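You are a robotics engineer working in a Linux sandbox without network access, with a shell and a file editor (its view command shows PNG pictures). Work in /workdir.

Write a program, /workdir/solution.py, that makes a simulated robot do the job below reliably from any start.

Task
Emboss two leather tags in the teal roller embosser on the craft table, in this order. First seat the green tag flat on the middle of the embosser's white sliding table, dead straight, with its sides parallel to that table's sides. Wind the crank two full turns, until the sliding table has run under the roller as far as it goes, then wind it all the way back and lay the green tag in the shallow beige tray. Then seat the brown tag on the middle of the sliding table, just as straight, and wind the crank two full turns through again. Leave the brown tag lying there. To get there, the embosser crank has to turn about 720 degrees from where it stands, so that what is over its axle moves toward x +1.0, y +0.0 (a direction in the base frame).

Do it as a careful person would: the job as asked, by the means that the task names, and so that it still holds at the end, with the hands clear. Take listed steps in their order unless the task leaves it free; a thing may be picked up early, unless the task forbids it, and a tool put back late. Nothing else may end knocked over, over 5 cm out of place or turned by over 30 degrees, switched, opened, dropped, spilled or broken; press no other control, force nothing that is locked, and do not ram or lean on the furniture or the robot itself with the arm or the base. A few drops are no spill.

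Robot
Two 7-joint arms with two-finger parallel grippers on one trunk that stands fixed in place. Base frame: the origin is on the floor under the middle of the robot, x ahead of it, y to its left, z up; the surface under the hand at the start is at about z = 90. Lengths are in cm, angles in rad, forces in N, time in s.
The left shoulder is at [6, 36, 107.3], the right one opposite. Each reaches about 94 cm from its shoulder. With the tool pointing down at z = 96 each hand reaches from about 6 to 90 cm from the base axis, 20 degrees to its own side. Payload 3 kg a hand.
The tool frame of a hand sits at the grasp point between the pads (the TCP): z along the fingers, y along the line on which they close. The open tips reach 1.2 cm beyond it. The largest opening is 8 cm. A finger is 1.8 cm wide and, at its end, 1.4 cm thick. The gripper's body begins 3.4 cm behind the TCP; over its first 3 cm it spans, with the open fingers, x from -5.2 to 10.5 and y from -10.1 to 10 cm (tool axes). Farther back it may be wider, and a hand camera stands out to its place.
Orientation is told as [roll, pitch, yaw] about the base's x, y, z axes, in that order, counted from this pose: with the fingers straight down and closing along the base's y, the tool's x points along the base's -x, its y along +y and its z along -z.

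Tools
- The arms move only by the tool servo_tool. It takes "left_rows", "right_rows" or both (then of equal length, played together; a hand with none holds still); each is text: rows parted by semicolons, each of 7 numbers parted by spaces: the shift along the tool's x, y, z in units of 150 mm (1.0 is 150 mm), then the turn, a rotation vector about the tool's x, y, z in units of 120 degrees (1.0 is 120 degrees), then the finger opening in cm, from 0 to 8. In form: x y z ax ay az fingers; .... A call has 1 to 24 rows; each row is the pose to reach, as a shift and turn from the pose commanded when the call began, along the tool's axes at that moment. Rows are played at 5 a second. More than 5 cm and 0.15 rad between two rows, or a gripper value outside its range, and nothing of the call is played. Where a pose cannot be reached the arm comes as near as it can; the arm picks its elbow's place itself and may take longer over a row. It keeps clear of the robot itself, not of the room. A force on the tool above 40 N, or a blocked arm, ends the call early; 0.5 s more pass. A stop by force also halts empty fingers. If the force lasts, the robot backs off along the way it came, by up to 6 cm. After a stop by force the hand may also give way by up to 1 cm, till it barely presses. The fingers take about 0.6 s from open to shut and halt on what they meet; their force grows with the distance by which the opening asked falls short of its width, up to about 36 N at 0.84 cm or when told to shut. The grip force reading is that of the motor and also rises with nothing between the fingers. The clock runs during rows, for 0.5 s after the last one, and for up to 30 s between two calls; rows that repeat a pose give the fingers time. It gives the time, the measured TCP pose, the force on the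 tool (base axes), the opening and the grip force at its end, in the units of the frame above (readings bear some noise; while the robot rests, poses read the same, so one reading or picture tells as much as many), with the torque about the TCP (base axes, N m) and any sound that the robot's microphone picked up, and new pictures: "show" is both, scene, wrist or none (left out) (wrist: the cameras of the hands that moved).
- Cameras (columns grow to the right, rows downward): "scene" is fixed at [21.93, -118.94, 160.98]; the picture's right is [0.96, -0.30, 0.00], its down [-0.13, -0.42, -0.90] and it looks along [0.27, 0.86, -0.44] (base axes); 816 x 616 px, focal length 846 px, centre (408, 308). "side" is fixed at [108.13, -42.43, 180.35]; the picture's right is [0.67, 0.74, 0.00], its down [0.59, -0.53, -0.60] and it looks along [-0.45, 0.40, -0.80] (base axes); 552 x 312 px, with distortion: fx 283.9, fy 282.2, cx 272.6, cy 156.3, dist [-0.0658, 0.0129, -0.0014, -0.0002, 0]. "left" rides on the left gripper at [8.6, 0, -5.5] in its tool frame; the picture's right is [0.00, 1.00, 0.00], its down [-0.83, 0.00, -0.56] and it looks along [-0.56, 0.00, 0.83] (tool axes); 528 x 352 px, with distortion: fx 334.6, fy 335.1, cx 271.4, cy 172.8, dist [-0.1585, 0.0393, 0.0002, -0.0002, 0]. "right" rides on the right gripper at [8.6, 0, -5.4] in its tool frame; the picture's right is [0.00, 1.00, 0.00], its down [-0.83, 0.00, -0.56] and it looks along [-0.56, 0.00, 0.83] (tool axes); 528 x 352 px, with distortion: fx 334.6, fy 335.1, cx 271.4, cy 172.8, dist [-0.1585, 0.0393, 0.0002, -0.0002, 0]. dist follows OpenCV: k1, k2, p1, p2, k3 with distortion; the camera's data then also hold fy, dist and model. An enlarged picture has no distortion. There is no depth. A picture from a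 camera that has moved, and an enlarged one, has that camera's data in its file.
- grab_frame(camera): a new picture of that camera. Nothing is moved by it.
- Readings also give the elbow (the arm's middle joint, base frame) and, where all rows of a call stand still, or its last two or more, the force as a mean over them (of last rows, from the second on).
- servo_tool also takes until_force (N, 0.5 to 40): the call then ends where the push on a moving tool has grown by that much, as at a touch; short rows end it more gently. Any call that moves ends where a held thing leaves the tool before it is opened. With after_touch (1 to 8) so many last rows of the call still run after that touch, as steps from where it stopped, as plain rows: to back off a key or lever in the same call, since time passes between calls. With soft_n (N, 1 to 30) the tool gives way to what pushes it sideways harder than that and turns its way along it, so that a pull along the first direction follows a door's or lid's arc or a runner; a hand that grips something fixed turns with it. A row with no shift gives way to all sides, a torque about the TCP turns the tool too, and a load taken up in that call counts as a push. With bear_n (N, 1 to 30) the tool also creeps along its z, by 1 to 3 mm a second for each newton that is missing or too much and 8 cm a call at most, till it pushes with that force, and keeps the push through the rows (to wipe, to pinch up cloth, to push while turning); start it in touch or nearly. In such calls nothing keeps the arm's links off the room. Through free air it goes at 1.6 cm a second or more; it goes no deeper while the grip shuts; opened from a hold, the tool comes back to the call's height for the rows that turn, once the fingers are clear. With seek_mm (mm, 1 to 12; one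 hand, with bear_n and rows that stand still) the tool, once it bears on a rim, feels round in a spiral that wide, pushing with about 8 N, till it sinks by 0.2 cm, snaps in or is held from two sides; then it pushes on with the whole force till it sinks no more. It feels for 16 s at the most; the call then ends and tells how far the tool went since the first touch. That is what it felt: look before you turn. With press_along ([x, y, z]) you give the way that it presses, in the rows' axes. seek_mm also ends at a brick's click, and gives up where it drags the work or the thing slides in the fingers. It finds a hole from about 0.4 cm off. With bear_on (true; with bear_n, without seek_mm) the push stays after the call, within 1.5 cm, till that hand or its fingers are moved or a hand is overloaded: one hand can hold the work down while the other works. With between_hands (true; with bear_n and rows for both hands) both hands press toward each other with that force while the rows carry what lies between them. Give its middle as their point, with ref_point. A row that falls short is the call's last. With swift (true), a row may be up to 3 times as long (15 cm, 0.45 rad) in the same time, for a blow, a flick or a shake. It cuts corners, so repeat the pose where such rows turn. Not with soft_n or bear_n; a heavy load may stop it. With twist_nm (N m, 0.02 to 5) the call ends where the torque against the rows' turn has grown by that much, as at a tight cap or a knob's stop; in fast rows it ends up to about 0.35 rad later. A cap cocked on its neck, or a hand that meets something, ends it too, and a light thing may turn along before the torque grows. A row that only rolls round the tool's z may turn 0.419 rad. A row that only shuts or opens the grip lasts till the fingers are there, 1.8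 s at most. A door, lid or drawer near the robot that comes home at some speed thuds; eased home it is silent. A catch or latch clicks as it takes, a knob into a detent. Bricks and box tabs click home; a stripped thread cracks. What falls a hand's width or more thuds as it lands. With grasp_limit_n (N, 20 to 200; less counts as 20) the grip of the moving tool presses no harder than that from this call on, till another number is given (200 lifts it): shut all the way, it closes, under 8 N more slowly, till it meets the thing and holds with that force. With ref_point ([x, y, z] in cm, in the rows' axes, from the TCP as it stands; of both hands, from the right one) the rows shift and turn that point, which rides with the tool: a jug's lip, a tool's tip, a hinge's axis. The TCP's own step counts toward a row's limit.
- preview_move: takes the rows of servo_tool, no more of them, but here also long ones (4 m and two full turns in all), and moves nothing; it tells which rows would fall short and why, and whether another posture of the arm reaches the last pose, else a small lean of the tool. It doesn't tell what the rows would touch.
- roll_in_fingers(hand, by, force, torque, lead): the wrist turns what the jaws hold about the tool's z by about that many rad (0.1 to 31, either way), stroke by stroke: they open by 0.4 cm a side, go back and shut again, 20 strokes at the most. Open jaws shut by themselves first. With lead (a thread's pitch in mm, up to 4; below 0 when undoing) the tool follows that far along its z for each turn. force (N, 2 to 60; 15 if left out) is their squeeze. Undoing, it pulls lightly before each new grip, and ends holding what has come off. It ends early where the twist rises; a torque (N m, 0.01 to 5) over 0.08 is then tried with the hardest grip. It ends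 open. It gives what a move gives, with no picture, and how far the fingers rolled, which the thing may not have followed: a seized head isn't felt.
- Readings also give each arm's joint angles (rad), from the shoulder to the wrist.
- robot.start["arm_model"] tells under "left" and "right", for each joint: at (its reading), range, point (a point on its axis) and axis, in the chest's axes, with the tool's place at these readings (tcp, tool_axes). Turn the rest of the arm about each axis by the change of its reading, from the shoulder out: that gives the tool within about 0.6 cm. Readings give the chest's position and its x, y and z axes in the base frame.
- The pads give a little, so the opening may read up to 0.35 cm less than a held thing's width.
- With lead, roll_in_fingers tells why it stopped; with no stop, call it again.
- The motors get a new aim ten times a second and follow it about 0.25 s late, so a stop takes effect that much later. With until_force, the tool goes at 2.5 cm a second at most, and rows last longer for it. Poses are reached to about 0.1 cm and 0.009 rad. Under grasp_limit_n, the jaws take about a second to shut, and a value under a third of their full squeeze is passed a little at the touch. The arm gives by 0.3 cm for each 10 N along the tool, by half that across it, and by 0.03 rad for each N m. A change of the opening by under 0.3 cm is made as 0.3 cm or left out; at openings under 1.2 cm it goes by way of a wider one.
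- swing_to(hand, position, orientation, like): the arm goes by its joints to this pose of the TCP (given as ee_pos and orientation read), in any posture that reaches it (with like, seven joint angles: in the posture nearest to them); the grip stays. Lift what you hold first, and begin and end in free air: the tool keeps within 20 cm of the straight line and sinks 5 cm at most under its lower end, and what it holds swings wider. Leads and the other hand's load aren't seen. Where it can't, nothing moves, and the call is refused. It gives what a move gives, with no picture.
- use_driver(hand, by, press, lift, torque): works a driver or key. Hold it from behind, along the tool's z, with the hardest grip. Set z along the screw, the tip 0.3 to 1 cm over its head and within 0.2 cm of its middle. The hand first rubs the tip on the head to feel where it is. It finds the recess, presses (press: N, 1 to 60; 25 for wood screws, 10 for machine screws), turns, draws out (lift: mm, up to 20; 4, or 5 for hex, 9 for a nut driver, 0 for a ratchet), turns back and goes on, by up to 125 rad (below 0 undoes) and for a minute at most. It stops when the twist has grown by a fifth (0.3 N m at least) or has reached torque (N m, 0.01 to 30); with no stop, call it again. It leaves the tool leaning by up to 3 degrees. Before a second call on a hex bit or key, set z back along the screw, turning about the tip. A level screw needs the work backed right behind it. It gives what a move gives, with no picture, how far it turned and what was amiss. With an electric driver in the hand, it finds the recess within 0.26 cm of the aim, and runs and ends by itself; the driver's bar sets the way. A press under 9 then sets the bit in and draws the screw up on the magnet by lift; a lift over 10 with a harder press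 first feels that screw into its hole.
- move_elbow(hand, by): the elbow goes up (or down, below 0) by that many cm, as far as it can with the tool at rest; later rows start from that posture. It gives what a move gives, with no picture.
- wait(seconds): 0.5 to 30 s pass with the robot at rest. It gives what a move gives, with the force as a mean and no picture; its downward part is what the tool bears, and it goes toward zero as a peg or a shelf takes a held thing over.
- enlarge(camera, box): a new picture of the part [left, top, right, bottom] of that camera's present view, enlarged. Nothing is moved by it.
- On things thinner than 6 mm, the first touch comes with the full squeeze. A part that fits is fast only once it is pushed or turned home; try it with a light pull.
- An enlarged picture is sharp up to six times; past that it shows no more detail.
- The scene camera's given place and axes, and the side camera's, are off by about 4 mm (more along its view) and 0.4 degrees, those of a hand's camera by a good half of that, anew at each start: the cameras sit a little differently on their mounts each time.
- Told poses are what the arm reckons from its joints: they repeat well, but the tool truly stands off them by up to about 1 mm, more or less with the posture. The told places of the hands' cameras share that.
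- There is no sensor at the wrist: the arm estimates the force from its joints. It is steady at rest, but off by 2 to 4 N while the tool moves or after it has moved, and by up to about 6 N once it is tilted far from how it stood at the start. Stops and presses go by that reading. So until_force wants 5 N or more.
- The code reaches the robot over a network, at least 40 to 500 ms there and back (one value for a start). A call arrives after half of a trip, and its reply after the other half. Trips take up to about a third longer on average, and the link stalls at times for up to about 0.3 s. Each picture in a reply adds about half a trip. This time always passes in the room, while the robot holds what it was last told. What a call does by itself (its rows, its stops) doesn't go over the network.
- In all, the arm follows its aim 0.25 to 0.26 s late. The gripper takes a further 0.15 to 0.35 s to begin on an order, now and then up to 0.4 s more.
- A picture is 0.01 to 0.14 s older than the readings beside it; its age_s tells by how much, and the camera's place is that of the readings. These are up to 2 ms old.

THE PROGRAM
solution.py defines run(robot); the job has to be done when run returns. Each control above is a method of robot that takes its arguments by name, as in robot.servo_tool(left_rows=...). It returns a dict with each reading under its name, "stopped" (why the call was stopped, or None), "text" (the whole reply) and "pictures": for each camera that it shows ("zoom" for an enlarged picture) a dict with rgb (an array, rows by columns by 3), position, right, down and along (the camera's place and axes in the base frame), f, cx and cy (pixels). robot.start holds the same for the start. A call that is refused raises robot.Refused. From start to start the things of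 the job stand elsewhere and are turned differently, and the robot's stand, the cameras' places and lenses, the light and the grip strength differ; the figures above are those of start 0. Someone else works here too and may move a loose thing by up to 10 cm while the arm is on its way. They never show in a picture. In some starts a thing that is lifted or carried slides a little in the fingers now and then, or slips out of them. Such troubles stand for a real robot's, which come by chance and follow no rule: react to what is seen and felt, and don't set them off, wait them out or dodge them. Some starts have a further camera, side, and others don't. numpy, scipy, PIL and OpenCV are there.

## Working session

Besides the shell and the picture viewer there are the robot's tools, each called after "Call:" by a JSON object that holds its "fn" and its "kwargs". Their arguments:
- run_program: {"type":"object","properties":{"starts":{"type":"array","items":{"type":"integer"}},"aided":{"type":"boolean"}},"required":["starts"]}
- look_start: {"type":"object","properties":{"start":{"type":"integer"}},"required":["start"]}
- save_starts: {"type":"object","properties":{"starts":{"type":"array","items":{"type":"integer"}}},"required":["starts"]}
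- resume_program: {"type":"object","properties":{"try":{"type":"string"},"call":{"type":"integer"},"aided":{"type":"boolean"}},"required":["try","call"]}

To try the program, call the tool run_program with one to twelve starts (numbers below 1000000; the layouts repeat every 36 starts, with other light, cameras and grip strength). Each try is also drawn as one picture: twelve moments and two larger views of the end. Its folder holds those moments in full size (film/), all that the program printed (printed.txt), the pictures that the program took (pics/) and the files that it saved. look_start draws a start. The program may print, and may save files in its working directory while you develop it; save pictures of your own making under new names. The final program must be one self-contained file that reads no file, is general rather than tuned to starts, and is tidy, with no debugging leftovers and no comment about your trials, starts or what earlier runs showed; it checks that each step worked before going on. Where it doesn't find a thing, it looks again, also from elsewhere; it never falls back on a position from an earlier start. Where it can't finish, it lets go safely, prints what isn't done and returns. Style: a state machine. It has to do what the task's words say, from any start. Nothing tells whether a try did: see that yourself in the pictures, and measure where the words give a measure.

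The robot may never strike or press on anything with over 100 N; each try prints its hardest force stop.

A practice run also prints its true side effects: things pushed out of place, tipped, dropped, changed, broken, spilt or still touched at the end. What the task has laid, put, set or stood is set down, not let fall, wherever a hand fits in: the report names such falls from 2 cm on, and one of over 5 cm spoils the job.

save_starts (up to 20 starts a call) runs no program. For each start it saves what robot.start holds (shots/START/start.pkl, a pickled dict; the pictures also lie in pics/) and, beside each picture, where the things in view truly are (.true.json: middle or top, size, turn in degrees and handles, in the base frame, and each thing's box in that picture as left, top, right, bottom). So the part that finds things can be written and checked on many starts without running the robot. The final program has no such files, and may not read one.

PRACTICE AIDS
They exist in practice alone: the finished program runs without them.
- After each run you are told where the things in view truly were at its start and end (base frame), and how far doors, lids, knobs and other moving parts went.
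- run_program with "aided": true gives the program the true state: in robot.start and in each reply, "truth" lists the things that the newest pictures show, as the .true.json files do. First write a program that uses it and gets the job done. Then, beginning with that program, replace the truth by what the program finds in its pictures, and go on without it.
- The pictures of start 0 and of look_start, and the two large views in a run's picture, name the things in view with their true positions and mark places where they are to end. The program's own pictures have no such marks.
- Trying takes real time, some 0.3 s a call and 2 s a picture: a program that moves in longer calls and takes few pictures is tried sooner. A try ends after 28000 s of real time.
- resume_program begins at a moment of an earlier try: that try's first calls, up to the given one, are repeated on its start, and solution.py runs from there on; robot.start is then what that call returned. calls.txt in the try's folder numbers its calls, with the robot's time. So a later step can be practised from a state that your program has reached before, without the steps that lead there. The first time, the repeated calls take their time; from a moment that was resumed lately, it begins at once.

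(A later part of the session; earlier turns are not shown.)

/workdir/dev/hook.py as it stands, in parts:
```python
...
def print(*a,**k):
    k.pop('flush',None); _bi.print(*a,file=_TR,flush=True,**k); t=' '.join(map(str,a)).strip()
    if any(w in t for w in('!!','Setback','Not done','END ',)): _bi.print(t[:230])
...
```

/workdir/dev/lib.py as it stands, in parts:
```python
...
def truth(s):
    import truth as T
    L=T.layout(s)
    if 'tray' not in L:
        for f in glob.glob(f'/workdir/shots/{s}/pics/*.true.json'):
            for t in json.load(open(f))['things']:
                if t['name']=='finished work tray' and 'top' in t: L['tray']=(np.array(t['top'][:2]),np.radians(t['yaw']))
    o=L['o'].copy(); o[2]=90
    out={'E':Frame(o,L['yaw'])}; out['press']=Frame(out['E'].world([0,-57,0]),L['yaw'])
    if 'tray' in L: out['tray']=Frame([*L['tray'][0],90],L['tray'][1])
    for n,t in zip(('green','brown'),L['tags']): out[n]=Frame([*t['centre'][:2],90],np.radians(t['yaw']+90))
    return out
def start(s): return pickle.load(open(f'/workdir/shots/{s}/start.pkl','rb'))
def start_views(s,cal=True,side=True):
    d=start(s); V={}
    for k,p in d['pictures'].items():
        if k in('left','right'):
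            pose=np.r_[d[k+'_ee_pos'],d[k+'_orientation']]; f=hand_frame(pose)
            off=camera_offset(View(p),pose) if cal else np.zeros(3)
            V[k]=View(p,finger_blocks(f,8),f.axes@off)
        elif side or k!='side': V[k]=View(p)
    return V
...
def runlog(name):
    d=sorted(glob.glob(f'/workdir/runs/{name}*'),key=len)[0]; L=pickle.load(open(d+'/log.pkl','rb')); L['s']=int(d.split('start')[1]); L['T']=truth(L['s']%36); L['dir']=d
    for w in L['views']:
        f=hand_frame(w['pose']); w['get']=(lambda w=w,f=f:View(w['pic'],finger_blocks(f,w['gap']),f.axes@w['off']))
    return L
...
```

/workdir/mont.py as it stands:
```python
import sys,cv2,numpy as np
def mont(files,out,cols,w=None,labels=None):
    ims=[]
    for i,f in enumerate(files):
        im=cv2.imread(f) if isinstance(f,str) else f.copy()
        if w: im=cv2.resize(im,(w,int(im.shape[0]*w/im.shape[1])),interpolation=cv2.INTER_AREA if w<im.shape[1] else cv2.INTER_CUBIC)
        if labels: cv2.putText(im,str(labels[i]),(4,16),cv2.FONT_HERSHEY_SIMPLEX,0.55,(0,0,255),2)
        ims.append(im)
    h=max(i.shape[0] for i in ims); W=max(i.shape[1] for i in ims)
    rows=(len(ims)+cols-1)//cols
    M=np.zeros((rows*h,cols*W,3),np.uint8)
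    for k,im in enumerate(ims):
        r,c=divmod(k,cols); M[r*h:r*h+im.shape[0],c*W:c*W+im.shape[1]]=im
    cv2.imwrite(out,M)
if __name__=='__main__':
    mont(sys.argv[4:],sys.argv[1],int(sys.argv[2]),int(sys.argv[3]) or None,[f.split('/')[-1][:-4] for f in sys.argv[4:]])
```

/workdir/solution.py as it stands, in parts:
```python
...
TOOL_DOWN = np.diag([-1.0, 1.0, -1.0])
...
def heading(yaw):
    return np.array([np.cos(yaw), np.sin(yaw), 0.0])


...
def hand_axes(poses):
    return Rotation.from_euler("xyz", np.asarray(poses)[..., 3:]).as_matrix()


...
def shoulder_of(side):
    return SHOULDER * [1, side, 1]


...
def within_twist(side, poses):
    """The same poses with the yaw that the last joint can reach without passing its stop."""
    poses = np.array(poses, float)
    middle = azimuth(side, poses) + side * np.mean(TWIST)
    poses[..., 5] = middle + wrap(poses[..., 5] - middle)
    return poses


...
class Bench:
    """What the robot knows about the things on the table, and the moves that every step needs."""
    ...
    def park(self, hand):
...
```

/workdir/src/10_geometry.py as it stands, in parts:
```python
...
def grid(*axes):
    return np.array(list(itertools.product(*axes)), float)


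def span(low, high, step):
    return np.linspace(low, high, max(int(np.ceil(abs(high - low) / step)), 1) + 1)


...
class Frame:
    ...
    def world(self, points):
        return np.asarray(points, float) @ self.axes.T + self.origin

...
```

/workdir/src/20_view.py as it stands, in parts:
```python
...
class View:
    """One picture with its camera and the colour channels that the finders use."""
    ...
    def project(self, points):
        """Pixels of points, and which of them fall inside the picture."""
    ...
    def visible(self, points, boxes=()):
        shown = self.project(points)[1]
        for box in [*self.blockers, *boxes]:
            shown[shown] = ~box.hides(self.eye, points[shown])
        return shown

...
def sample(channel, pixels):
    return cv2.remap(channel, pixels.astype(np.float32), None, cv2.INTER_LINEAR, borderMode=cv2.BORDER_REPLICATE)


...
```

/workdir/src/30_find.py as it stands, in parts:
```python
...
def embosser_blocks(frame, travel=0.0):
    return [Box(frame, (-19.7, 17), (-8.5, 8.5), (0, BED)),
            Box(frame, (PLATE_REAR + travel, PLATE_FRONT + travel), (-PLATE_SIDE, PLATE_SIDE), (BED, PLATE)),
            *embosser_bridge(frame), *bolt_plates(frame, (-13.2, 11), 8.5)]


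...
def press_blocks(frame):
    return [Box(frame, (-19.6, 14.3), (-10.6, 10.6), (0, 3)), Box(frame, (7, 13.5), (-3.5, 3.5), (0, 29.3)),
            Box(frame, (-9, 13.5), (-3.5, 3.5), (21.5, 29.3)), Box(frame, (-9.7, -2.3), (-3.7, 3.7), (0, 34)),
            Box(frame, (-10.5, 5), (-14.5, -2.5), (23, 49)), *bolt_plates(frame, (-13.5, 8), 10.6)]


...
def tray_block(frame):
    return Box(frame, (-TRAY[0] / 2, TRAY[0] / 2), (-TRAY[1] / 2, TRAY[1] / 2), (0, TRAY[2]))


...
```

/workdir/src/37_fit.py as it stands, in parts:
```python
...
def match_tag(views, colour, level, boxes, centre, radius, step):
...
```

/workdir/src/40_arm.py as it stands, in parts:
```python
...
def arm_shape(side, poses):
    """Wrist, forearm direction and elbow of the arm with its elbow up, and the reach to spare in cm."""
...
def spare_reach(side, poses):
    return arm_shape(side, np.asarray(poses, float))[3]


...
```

View /workdir/v/a.png

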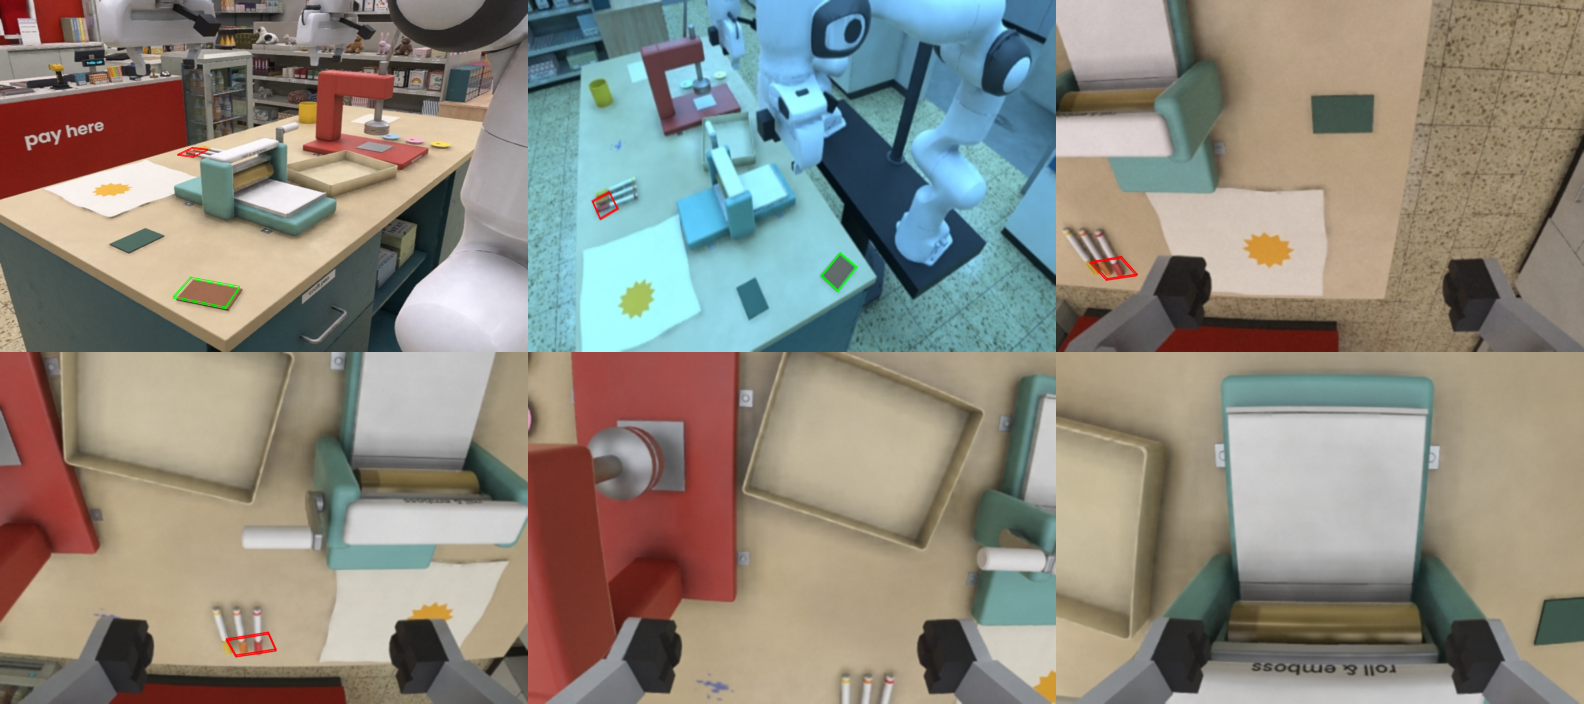

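Call:
{"fn": "save_starts", "kwargs": {"starts": [100,101,102,103,104,105,106,107,108,109,110,111,112,113,114,115,116,117,118,119]}}

```text
shots/100: start.pkl, pics/000_scene.true.json, pics/000_right.true.json, pics/000_left.true.json, pics/000_side.true.json
shots/101: start.pkl, pics/000_scene.true.json, pics/000_right.true.json, pics/000_left.true.json, pics/000_side.true.json
shots/102: start.pkl, pics/000_scene.true.json, pics/000_right.true.json, pics/000_left.true.json, pics/000_side.true.json
shots/103: start.pkl, pics/000_scene.true.json, pics/000_right.true.json, pics/000_left.true.json, pics/000_side.true.json
shots/104: start.pkl, pics/000_scene.true.json, pics/000_right.true.json, pics/000_left.true.json, pics/000_side.true.json
shots/105: start.pkl, pics/000_scene.true.json, pics/000_right.true.json, pics/000_left.true.json, pics/000_side.true.json
shots/106: start.pkl, pics/000_scene.true.json, pics/000_right.true.json, pics/000_left.true.json, pics/000_side.true.json
shots/107: start.pkl, pics/000_scene.true.json, pics/000_right.true.json, pics/000_left.true.json, pics/000_side.true.json
shots/108: start.pkl, pics/000_scene.true.json, pics/000_right.true.json, pics/000_left.true.json, pics/000_side.true.json
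shots/109: start.pkl, pics/000_scene.true.json, pics/000_right.true.json, pics/000_left.true.json, pics/000_side.true.json
shots/110: start.pkl, pics/000_scene.true.json, pics/000_right.true.json, pics/000_left.true.json, pics/000_side.true.json
shots/111: start.pkl, pics/000_scene.true.json, pics/000_right.true.json, pics/000_left.true.json, pics/000_side.true.json
shots/112: start.pkl, pics/000_scene.true.json, pics/000_right.true.json, pics/000_left.true.json, pics/000_side.true.json
shots/113: start.pkl, pics/000_scene.true.json, pics/000_right.true.json, pics/000_left.true.json, pics/000_side.true.json
shots/114: start.pkl, pics/000_scene.true.json, pics/000_right.true.json, pics/000_left.true.json, pics/000_side.true.json
shots/115: start.pkl, pics/000_scene.true.json, pics/000_right.true.json, pics/000_left.true.json, pics/000_side.true.json
shots/116: start.pkl, pics/000_scene.true.json, pics/000_right.true.json, pics/000_left.true.json, pics/000_side.true.json
shots/117: start.pkl, pics/000_scene.true.json, pics/000_right.true.json, pics/000_left.true.json, pics/000_side.true.json
shots/118: start.pkl, pics/000_scene.true.json, pics/000_right.true.json, pics/000_left.true.json, pics/000_side.true.json
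shots/119: start.pkl, pics/000_scene.true.json, pics/000_right.true.json, pics/000_left.true.json, pics/000_side.true.json
```

Call:
{"fn": "save_starts", "kwargs": {"starts": [120,121,122,123,124,125,126,127,128,129,130,131,132,133,134,135,136,137,138,139]}}

```text
shots/120: start.pkl, pics/000_scene.true.json, pics/000_right.true.json, pics/000_left.true.json, pics/000_side.true.json
shots/121: start.pkl, pics/000_scene.true.json, pics/000_right.true.json, pics/000_left.true.json, pics/000_side.true.json
shots/122: start.pkl, pics/000_scene.true.json, pics/000_right.true.json, pics/000_left.true.json, pics/000_side.true.json
shots/123: start.pkl, pics/000_scene.true.json, pics/000_right.true.json, pics/000_left.true.json, pics/000_side.true.json
shots/124: start.pkl, pics/000_scene.true.json, pics/000_right.true.json, pics/000_left.true.json, pics/000_side.true.json
shots/125: start.pkl, pics/000_scene.true.json, pics/000_right.true.json, pics/000_left.true.json, pics/000_side.true.json
shots/126: start.pkl, pics/000_scene.true.json, pics/000_right.true.json, pics/000_left.true.json, pics/000_side.true.json
shots/127: start.pkl, pics/000_scene.true.json, pics/000_right.true.json, pics/000_left.true.json, pics/000_side.true.json
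shots/128: start.pkl, pics/000_scene.true.json, pics/000_right.true.json, pics/000_left.true.json, pics/000_side.true.json
shots/129: start.pkl, pics/000_scene.true.json, pics/000_right.true.json, pics/000_left.true.json, pics/000_side.true.json
shots/130: start.pkl, pics/000_scene.true.json, pics/000_right.true.json, pics/000_left.true.json, pics/000_side.true.json
shots/131: start.pkl, pics/000_scene.true.json, pics/000_right.true.json, pics/000_left.true.json, pics/000_side.true.json
shots/132: start.pkl, pics/000_scene.true.json, pics/000_right.true.json, pics/000_left.true.json, pics/000_side.true.json
shots/133: start.pkl, pics/000_scene.true.json, pics/000_right.true.json, pics/000_left.true.json, pics/000_side.true.json
shots/134: start.pkl, pics/000_scene.true.json, pics/000_right.true.json, pics/000_left.true.json, pics/000_side.true.json
shots/135: start.pkl, pics/000_scene.true.json, pics/000_right.true.json, pics/000_left.true.json, pics/000_side.true.json
shots/136: start.pkl, pics/000_scene.true.json, pics/000_right.true.json, pics/000_left.true.json, pics/000_side.true.json
shots/137: start.pkl, pics/000_scene.true.json, pics/000_right.true.json, pics/000_left.true.json, pics/000_side.true.json
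shots/138: start.pkl, pics/000_scene.true.json, pics/000_right.true.json, pics/000_left.true.json, pics/000_side.true.json
shots/139: start.pkl, pics/000_scene.true.json, pics/000_right.true.json, pics/000_left.true.json, pics/000_side.true.json
```

Call:
{"fn": "save_starts", "kwargs": {"starts": [140,141,142,143,144,145,146,147,148,149,150,151,152,153,154,155,156,157,158,159]}}

```text
shots/140: start.pkl, pics/000_scene.true.json, pics/000_right.true.json, pics/000_left.true.json, pics/000_side.true.json
shots/141: start.pkl, pics/000_scene.true.json, pics/000_right.true.json, pics/000_left.true.json, pics/000_side.true.json
shots/142: start.pkl, pics/000_scene.true.json, pics/000_right.true.json, pics/000_left.true.json, pics/000_side.true.json
shots/143: start.pkl, pics/000_scene.true.json, pics/000_right.true.json, pics/000_left.true.json, pics/000_side.true.json
shots/144: start.pkl, pics/000_scene.true.json, pics/000_right.true.json, pics/000_left.true.json, pics/000_side.true.json
shots/145: start.pkl, pics/000_scene.true.json, pics/000_right.true.json, pics/000_left.true.json, pics/000_side.true.json
shots/146: start.pkl, pics/000_scene.true.json, pics/000_right.true.json, pics/000_left.true.json, pics/000_side.true.json
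shots/147: start.pkl, pics/000_scene.true.json, pics/000_right.true.json, pics/000_left.true.json, pics/000_side.true.json
shots/148: start.pkl, pics/000_scene.true.json, pics/000_right.true.json, pics/000_left.true.json, pics/000_side.true.json
shots/149: start.pkl, pics/000_scene.true.json, pics/000_right.true.json, pics/000_left.true.json, pics/000_side.true.json
shots/150: start.pkl, pics/000_scene.true.json, pics/000_right.true.json, pics/000_left.true.json, pics/000_side.true.json
shots/151: start.pkl, pics/000_scene.true.json, pics/000_right.true.json, pics/000_left.true.json, pics/000_side.true.json
shots/152: start.pkl, pics/000_scene.true.json, pics/000_right.true.json, pics/000_left.true.json, pics/000_side.true.json
shots/153: start.pkl, pics/000_scene.true.json, pics/000_right.true.json, pics/000_left.true.json, pics/000_side.true.json
shots/154: start.pkl, pics/000_scene.true.json, pics/000_right.true.json, pics/000_left.true.json, pics/000_side.true.json
shots/155: start.pkl, pics/000_scene.true.json, pics/000_right.true.json, pics/000_left.true.json, pics/000_side.true.json
shots/156: start.pkl, pics/000_scene.true.json, pics/000_right.true.json, pics/000_left.true.json, pics/000_side.true.json
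shots/157: start.pkl, pics/000_scene.true.json, pics/000_right.true.json, pics/000_left.true.json, pics/000_side.true.json
shots/158: start.pkl, pics/000_scene.true.json, pics/000_right.true.json, pics/000_left.true.json, pics/000_side.true.json
shots/159: start.pkl, pics/000_scene.true.json, pics/000_right.true.json, pics/000_left.true.json, pics/000_side.true.json
```

```bash
cd /workdir; cat > /tmp/b.py <<'EOF'
exec(open('/workdir/dev/lib.py').read())
import os
SS=sorted(int(s) for s in os.listdir('/workdir/shots') if s.isdigit())
R={k:[] for k in('scene','side','left','right')}; noside=[]
for s in SS:
    T=truth(s%36); d=start(s)
    if 'side' not in d['pictures']: noside.append(s)
    for k,p in d['pictures'].items():
        v=View(p); P=T['E'].world(grid(span(-22,10,1),span(-40,35,1),[0]))
        b=embosser_blocks(T['E'])+[tray_block(T['tray'])]
        ok=v.visible(P,b)
        if ok.sum()<200: continue
        px=v.project(P[ok])[0][None]
        R[k].append([s]+[np.median(sample(c,px)) for c in(v.warm,v.cool,v.light)])
print('no side',noside)
for k,r in R.items():
    r=np.array(r); print(k,len(r))
    for i,n in((1,'warm'),(2,'cool'),(3,'light')): print('  ',n,np.percentile(r[:,i],[0,3,10,50,90,97,100]).round(2),int(r[r[:,i].argmin(),0]),int(r[r[:,i].argmax(),0]))
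EOF
python /tmp/b.py
```

```text
no side []
scene 97
   warm [-0.05  0.03  0.06  0.1   0.13  0.16  0.18] 116 136
   cool [-0.3  -0.26 -0.23 -0.19 -0.13 -0.11 -0.07] 136 24
   light [134.56 142.78 157.29 180.23 202.49 209.08 237.22] 106 154
side 97
   warm [-0.36  0.03  0.05  0.11  0.15  0.16  0.2 ] 45 117
   cool [-0.26 -0.25 -0.23 -0.18 -0.13 -0.1   0.05] 129 45
   light [125.43 141.98 151.11 168.89 197.07 211.74 247.26] 107 132
left 97
   warm [0.   0.02 0.04 0.1  0.13 0.15 0.17] 107 30
   cool [-0.25 -0.25 -0.22 -0.17 -0.13 -0.11 -0.08] 159 153
   light [116.06 136.85 143.93 163.11 191.35 202.42 216.22] 136 16
right 95
   warm [0.01 0.03 0.05 0.09 0.13 0.16 0.21] 121 15
   cool [-0.27 -0.26 -0.24 -0.18 -0.13 -0.11 -0.1 ] 146 132
   light [126.07 133.48 137.73 154.59 183.74 196.15 232.77] 159 149
```

```bash
cd /workdir; cat > /tmp/b.py <<'EOF'
exec(open('/workdir/dev/lib.py').read())
import os
SS=sorted(int(s) for s in os.listdir('/workdir/shots') if s.isdigit())
R=[]
def wood(v,T):
    P=T['E'].world(grid(span(-22,10,1),span(-40,35,1),[0]))
    ok=v.visible(P,embosser_blocks(T['E'])+[tray_block(T['tray'])])
    if ok.sum()<200: return [np.nan]*3
    px=v.project(P[ok])[0][None]
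    return [np.median(sample(c,px)) for c in(v.warm,v.cool,v.light)]
def fing(v):
    return [np.median(np.r_[c[325:348,15:50].ravel(),c[325:348,490:520].ravel()]) for c in(v.warm,v.cool,v.light)]
for s in SS:
    T=truth(s%36); d=start(s)
    for k in('left','right'):
        v=View(d['pictures'][k]); R.append(wood(v,T)+fing(v))
R=np.array(R); R=R[~np.isnan(R[:,0])]
for i in range(3): print(np.percentile(R[:,3+i],[0,10,50,90,100]).round(2),'sd wood %.3f diff %.3f'%(R[:,i].std(),(R[:,i]-R[:,3+i]).std()),np.median(R[:,i]-R[:,3+i]))
L=runlog('013_start46')
for w in L['views'][:16]:
    v=w['get'](); print(w['state'],w['hand'],np.round(wood(v,L['T']),2),np.round(fing(v),2) if w['gap']>7.5 else '')
d=start(45); im=np.hstack([cv2.resize(start(s)['pictures'][k]['rgb'],(396,264)) for s,k in((116,'scene'),(107,'left'),(15,'right'),(132,'side'))]); cv2.imwrite('/workdir/v/a.png',im[...,::-1])
EOF
python /tmp/b.py
```

```text
[-0.1  -0.03  0.01  0.06  0.15] sd wood 0.034 diff 0.016 0.08422921039164066
[-0.11 -0.06 -0.01  0.03  0.08] sd wood 0.038 diff 0.019 -0.16235536482417956
[ 75.43  95.28 110.37 131.2  179.8 ] sd wood 19.062 diff 11.395 49.37615203857422
 left [  0.05  -0.11 154.  ] [ -0.03   0.05 103.03]
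 right [  0.1   -0.15 132.71] [ 0.01  0.01 91.29]
survey right [  0.1   -0.14 127.59] [  0.05   0.04 119.04]
survey right [  0.09  -0.14 143.68] [  0.04  -0.02 134.28]
find_tag left [  0.05  -0.1  150.91] [ -0.05   0.08 144.91]
pick_tag left [nan nan nan] [-0.01 -0.03 97.5 ]
find_tag left [  0.05  -0.12 139.9 ] [ -0.03   0.08 125.46]
pick_tag left [nan nan nan] [  0.02  -0.05 124.94]
lay_tag left [nan nan nan] 
check_seat left [  0.05  -0.12 145.76] [ -0.02   0.07 131.61]
clear_tray right [  0.1   -0.15 137.77] [  0.05  -0.02 139.13]
clear_tray right [  0.1   -0.14 132.48] [  0.04  -0.01 122.8 ]
check_wind right [  0.1   -0.16 117.3 ] 
check_wind right [  0.1   -0.16 114.71] 
find_tag right [  0.1   -0.14 131.81] [  0.02   0.04 126.45]
find_tag right [  0.09  -0.14 136.51] [  0.03   0.02 125.2 ]
```

View /workdir/v/a.png

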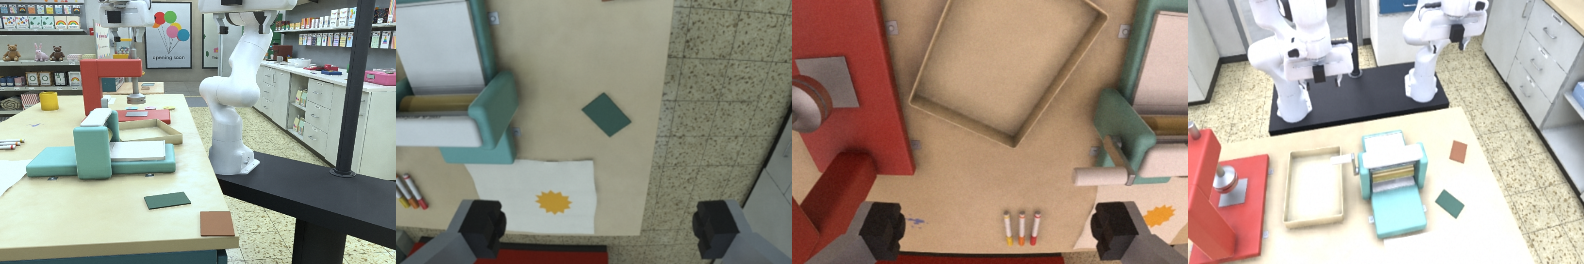

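```bash
cd /workdir; cat > /tmp/b.py <<'EOF'
exec(open('/workdir/dev/lib.py').read())
import os
SS=sorted(int(s) for s in os.listdir('/workdir/shots') if s.isdigit())
out=[]
for s in SS[::2] if sys.argv[1]=='0' else SS[1::2]:
    T=truth(s%36); V=start_views(s); M=embosser_blocks(T['E'])+press_blocks(T['press'])
    for col in('green','brown'):
        for k,v in V.items():
            f,sc=match_tag([v],col,0,M,T['E'].origin,70,.5)
            d=np.linalg.norm(f.origin-T[col].origin)
            st=match_tag([v],col,0,M,T[col].origin,12,.5)[1]
            out.append((s,col,k,sc,d,st,*f.origin[:2]))
pickle.dump(out,open('/tmp/sc%s.pkl'%sys.argv[1],'wb'))
EOF
export OMP_NUM_THREADS=1 OPENBLAS_NUM_THREADS=1; (python /tmp/b.py 0 & python /tmp/b.py 1; wait); cat > /tmp/c.py <<'EOF'
import pickle,numpy as np
O=pickle.load(open('/tmp/sc0.pkl','rb'))+pickle.load(open('/tmp/sc1.pkl','rb'))
for col in('green','brown'):
    for k in('scene','side','left','right'):
        o=[x for x in O if x[1]==col and x[2]==k]
        F=sorted([(round(x[3],2),x[0],round(x[6]),round(x[7])) for x in o if x[4]>4])[::-1]
        print(col,k,'true',np.percentile([x[5] for x in o],[0,3,10,30,50,90]).round(2),'false',len(F),F[:4])
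    for cams in(('scene','side','left','right'),('scene','left','right')):
        bad=[]
        for s in sorted({x[0] for x in O}):
            b=max([x for x in O if x[0]==s and x[1]==col and x[2] in cams],key=lambda x:x[3])
            if b[4]>4 or b[3]<.6: bad.append((s,b[2],round(b[3],2),round(b[4])))
        print('  ',len(cams),bad)
EOF
python /tmp/c.py
```

```text
green scene true [0.15 0.45 0.63 0.94 0.97 0.99] false 8 [(0.72, 0, 36, 52), (0.68, 32, 30, 50), (0.67, 148, 31, 24), (0.66, 16, 66, -1)]
green side true [0.25 0.63 0.74 0.85 0.9  0.96] false 1 [(0.71, 45, 54, -12)]
green left true [0.1  0.3  0.75 0.95 0.96 0.98] false 1 [(0.19, 6, 66, 14)]
green right true [0.   0.   0.   0.   0.05 0.48] false 75 [(0.19, 159, 66, -4), (0.19, 138, 70, -4), (0.19, 125, 66, -14), (0.19, 103, 66, -8)]
   4 []
   3 [(128, 'scene', 0.62, 20), (150, 'scene', 0.57, 36), (155, 'scene', 0.5, 1)]
brown scene true [0.18 0.94 0.96 0.97 0.98 0.99] false 2 [(0.93, 148, 42, 35), (0.36, 116, -10, -90)]
brown side true [0.01 0.83 0.88 0.93 0.95 0.98] false 1 [(0.22, 45, 78, -46)]
brown left true [0.   0.   0.1  0.1  0.49 0.99] false 39 [(0.41, 133, 111, -22), (0.39, 105, 107, -20), (0.39, 45, 106, -18), (0.32, 17, 100, -31)]
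brown right true [0.   0.   0.   0.   0.   0.15] false 89 [(0.43, 27, 120, -26), (0.42, 30, 121, -21), (0.38, 24, 117, -22), (0.38, 15, 108, -16)]
   4 []
   3 [(148, 'scene', 0.93, 5)]
```

```bash
cd /workdir; cat > dev/probe2.py <<'EOF'

def run(robot):
    import re,builtins
    b=Bench(robot)
    for h in b.hands.values(): b.park(h)
    def prev(h,poses):
        poses=within_twist(h.side,np.array(poses,float)); here=h.pose; axes=hand_axes(here)@TOOL_DOWN
        sh=(poses[:,:3]-here[:3])@axes/15; tu=Rotation.from_matrix(axes.T@hand_axes(poses)@TOOL_DOWN).as_rotvec()/np.radians(120)
        rows='; '.join(' '.join('%.5f'%v for v in(*s,*t,8)) for s,t in zip(sh,tu))
        try: return robot.preview_move(**{h.name+'_rows':rows})['text']
        except robot.Refused as e: return 'REF '+str(e)
    out=[]
    h=b.hands[-1]; S=shoulder_of(-1)
    for az in(-0.7,0.4):
        for dy in(0,1.3,-1.3):
            for p in(0,0.2,-0.16):
                rs=np.arange(42,18,-1.0); P=[[*(S+r*heading(az))[:2],91.6,0,p,az+dy] for r in rs]
                out.append(('own',az,dy,p,np.array(P),prev(h,P)))
    h=b.hands[1]
    for y in(-30,-38,-43):
        for yaw in(-2.1,-1.3,-0.3):
            xs=np.arange(34,10,-1.0); P=[[x,y,91.6,0,-0.16,yaw] for x in xs]
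            out.append(('cross',y,yaw,0,np.array(P),prev(h,P)))
    import pickle; pickle.dump(out,open('probe.pkl','wb'))
    builtins.print(out[0][-1][:600]); builtins.print(out[-1][-1][:600])
EOF
cat src/*.py dev/probe2.py | grep -v '#DEV' > solution.py
```

```text
(no output)
```

Call:
{"fn": "run_program", "kwargs": {"starts": [8], "aided": true}}

```text
start 8: the program ran to its end; ended at 9 s after 29 calls; force stops 0; side effects: none; picture: runs/018_start8/film.png
truly, at the start (base frame, cm): leather tag middle [61.6, -12.7, 90.2], turned 57.0 degrees; embosser table top [48.4, -34.3, 95.0], turned -135.0 degrees; embosser crank middle [46.1, -52.8, 105.3], turned to 0.0 degrees (shut 0.0, open 720.0); finished work tray top [30.8, -54.5, 90.2], turned -116.0 degrees; leather tag middle [62.9, 1.3, 90.2], turned -50.0 degrees; embosser yoke middle [56.6, -42.4, 101.2], slid to -0.0 (shut 0.0, open 0.8); finished work tray middle [30.8, -54.5, 92.0], turned -116.0 degrees; embosser roller middle [56.6, -42.4, 97.8], turned to 0.0 degrees (shut 0.0, open 360.0); embosser table middle [51.8, -37.7, 94.5], slid to 0.0 (shut 0.0, open 16.0); badge press ram middle [12.0, -78.5, 105.1], slid to -0.0 (shut 0.0, open 5.0)
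truly, at the end (base frame, cm): leather tag middle [61.6, -12.7, 90.2], turned 57.0 degrees; embosser table top [48.4, -34.3, 95.0], turned -135.0 degrees; embosser crank middle [46.1, -52.8, 105.3], turned to 0.0 degrees (shut 0.0, open 720.0); finished work tray top [30.8, -54.5, 90.2], turned -116.0 degrees; leather tag middle [62.9, 1.3, 90.2], turned -50.0 degrees; embosser yoke middle [56.6, -42.4, 101.2], slid to -0.0 (shut 0.0, open 0.8); embosser roller middle [56.6, -42.4, 97.8], turned to 0.0 degrees (shut 0.0, open 360.0); embosser table middle [51.8, -37.7, 94.5], slid to 0.0 (shut 0.0, open 16.0); finished work tray middle [30.8, -54.5, 92.0], turned -116.0 degrees
truly, parts that move: embosser crank turns from 0 (shut) to 720 (open) degrees: 0 at the start, 0 to 0 on the way, 0 at the end; embosser yoke slides from 0 (shut) to 8 (open) mm: -0 at the start, -0 to -0 on the way, -0 at the end; embosser roller turns from 0 (shut) to 360 (open) degrees: 0 at the start, 0 to 0 on the way, 0 at the end; embosser table slides from 0 (shut) to 160 (open) mm: 0 at the start, 0 to 0 on the way, 0 at the end; badge press ram slides from 0 (shut) to 50 (open) mm: -0 at the start, -0 to -0 on the way, -0 at the end
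right hand would fall short: row 19, 20, 21, 22, 23, 24 (row 19: joint 2, 4 at its end (1 is at the shoulder); short by 1.1 cm and 0.0 rad; no clear posture reaches the last pose from here; it does with the tool turned by [0.175, 0.192, 0.0] rad about the base axes)
left hand would fall short: row 1, 2, 3, 4, 5, 6, 7, 8, 9, 10, 11, 12, 13, 14, 15, 16, 17, 18, 19, 20, 21, 22, 23, 24 (row 1: the arm is stretched; short by 1.8 cm and 0.017 rad; no clear posture reaches the last pose from here)
```

```bash
cd /workdir; cat > /tmp/a.py <<'EOF'
exec(open('/workdir/dev/lib.py').read())
import re
O=pickle.load(open('/workdir/runs/018_start8/probe.pkl','rb'))
for kind,a,b,p,P,t in O:
    m=re.search(r'fall short: row ([\d, ]+)\((.*?);',t); side=-1 if kind=='own' else 1
    P=within_twist(side,P); w=arm_shape(side,P)[0]; sp=spare_reach(side,P)
    if not m: print(kind,a,b,p,'ok',t[:60], 'last len %.1f'%np.linalg.norm(w[-1]-shoulder_of(side))); continue
    rows=[int(x)-1 for x in m.group(1).replace(',',' ').split()]; k=rows[0]
    print(kind,a,b,p,'rows',rows[0],rows[-1],len(rows),P[k,:2].round(1),'r %.0f'%np.linalg.norm(P[k,:2]-shoulder_of(-1)[:2]),'wrist to R shoulder %.1f'%np.linalg.norm(w[k]-shoulder_of(-1)),'spare %.1f'%sp[k],m.group(2)[:70])
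EOF
python /tmp/a.py
```

```text
own -0.7 0 0 rows 18 23 6 [ 24.4 -51.5] r 24 wrist to R shoulder 16.0 spare -11.0 row 19: joint 2, 4 at its end (1 is at the shoulder)
own -0.7 0 0.2 rows 21 23 3 [ 22.1 -49.5] r 21 wrist to R shoulder 17.7 spare -9.3 row 22: the arm would meet the robot's body
own -0.7 0 -0.16 rows 14 23 10 [ 27.4 -54. ] r 28 wrist to R shoulder 16.4 spare -10.6 row 15: joint 4 at its end (1 is at the shoulder)
own -0.7 1.3 0 rows 18 23 6 [ 24.4 -51.5] r 24 wrist to R shoulder 16.0 spare -11.0 row 19: joint 2, 4 at its end (1 is at the shoulder)
own -0.7 1.3 0.2 rows 18 23 6 [ 24.4 -51.5] r 24 wrist to R shoulder 17.6 spare -9.4 row 19: the arm would meet the robot's body
own -0.7 1.3 -0.16 rows 17 23 7 [ 25.1 -52.1] r 25 wrist to R shoulder 16.3 spare -10.7 row 18: joint 2, 4 at its end (1 is at the shoulder)
own -0.7 -1.3 0 rows 18 23 6 [ 24.4 -51.5] r 24 wrist to R shoulder 16.0 spare -11.0 row 19: joint 2, 4 at its end (1 is at the shoulder)
own -0.7 -1.3 0.2 rows 19 23 5 [ 23.6 -50.8] r 23 wrist to R shoulder 16.6 spare -10.4 row 20: joint 4 at its end (1 is at the shoulder)
own -0.7 -1.3 -0.16 rows 17 23 7 [ 25.1 -52.1] r 25 wrist to R shoulder 16.3 spare -10.7 row 18: joint 2, 4 at its end (1 is at the shoulder)
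own 0.4 0 0 rows 18 23 6 [ 28.1 -26.7] r 24 wrist to R shoulder 16.0 spare -11.0 row 19: joint 2, 4 at its end (1 is at the shoulder)
own 0.4 0 0.2 rows 22 23 2 [ 24.4 -28.2] r 20 wrist to R shoulder 16.7 spare -10.3 row 23: joint 2, 4 at its end (1 is at the shoulder)
own 0.4 0 -0.16 rows 14 23 10 [ 31.8 -25.1] r 28 wrist to R shoulder 16.4 spare -10.6 row 15: joint 4 at its end (1 is at the shoulder)
own 0.4 1.3 0 rows 18 23 6 [ 28.1 -26.7] r 24 wrist to R shoulder 16.0 spare -11.0 row 19: joint 2, 4 at its end (1 is at the shoulder)
own 0.4 1.3 0.2 rows 19 23 5 [ 27.2 -27. ] r 23 wrist to R shoulder 16.6 spare -10.4 row 20: joint 2, 4 at its end (1 is at the shoulder)
own 0.4 1.3 -0.16 rows 17 23 7 [ 29.  -26.3] r 25 wrist to R shoulder 16.3 spare -10.7 row 18: joint 2, 4 at its end (1 is at the shoulder)
own 0.4 -1.3 0 rows 18 23 6 [ 28.1 -26.7] r 24 wrist to R shoulder 16.0 spare -11.0 row 19: joint 2, 4 at its end (1 is at the shoulder)
own 0.4 -1.3 0.2 rows 19 23 5 [ 27.2 -27. ] r 23 wrist to R shoulder 16.6 spare -10.4 row 20: joint 2, 4 at its end (1 is at the shoulder)
own 0.4 -1.3 -0.16 rows 17 23 7 [ 29.  -26.3] r 25 wrist to R shoulder 16.3 spare -10.7 row 18: joint 2, 4 at its end (1 is at the shoulder)
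cross -30 -2.1 0 rows 18 23 6 [ 16. -30.] r 12 wrist to R shoulder 19.9 spare 7.9 row 19: the arm would meet the other arm
cross -30 -1.3 0 rows 14 23 10 [ 20. -30.] r 15 wrist to R shoulder 21.3 spare 6.9 row 15: the arm would meet the other arm
cross -30 -0.3 0 rows 11 23 12 [ 23. -30.] r 18 wrist to R shoulder 20.8 spare 9.8 row 12: the arm would meet the other arm
cross -38 -2.1 0 rows 10 23 13 [ 24. -38.] r 18 wrist to R shoulder 19.4 spare 5.1 row 11: the arm would meet the other arm
cross -38 -1.3 0 rows 8 23 15 [ 26. -38.] r 20 wrist to R shoulder 19.7 spare 5.5 row 9: the arm would meet the other arm
cross -38 -0.3 0 rows 4 23 18 [ 30. -38.] r 24 wrist to R shoulder 20.9 spare 3.0 row 5: the arm would meet the other arm
cross -43 -2.1 0 rows 0 23 17 [ 34. -43.] r 29 wrist to R shoulder 26.8 spare -2.8 row 1: the arm is stretched
cross -43 -1.3 0 rows 5 23 17 [ 29. -43.] r 24 wrist to R shoulder 20.5 spare -0.1 row 6: the arm would meet the other arm
cross -43 -0.3 0 rows 0 23 24 [ 34. -43.] r 29 wrist to R shoulder 22.9 spare -2.9 row 1: the arm is stretched
```

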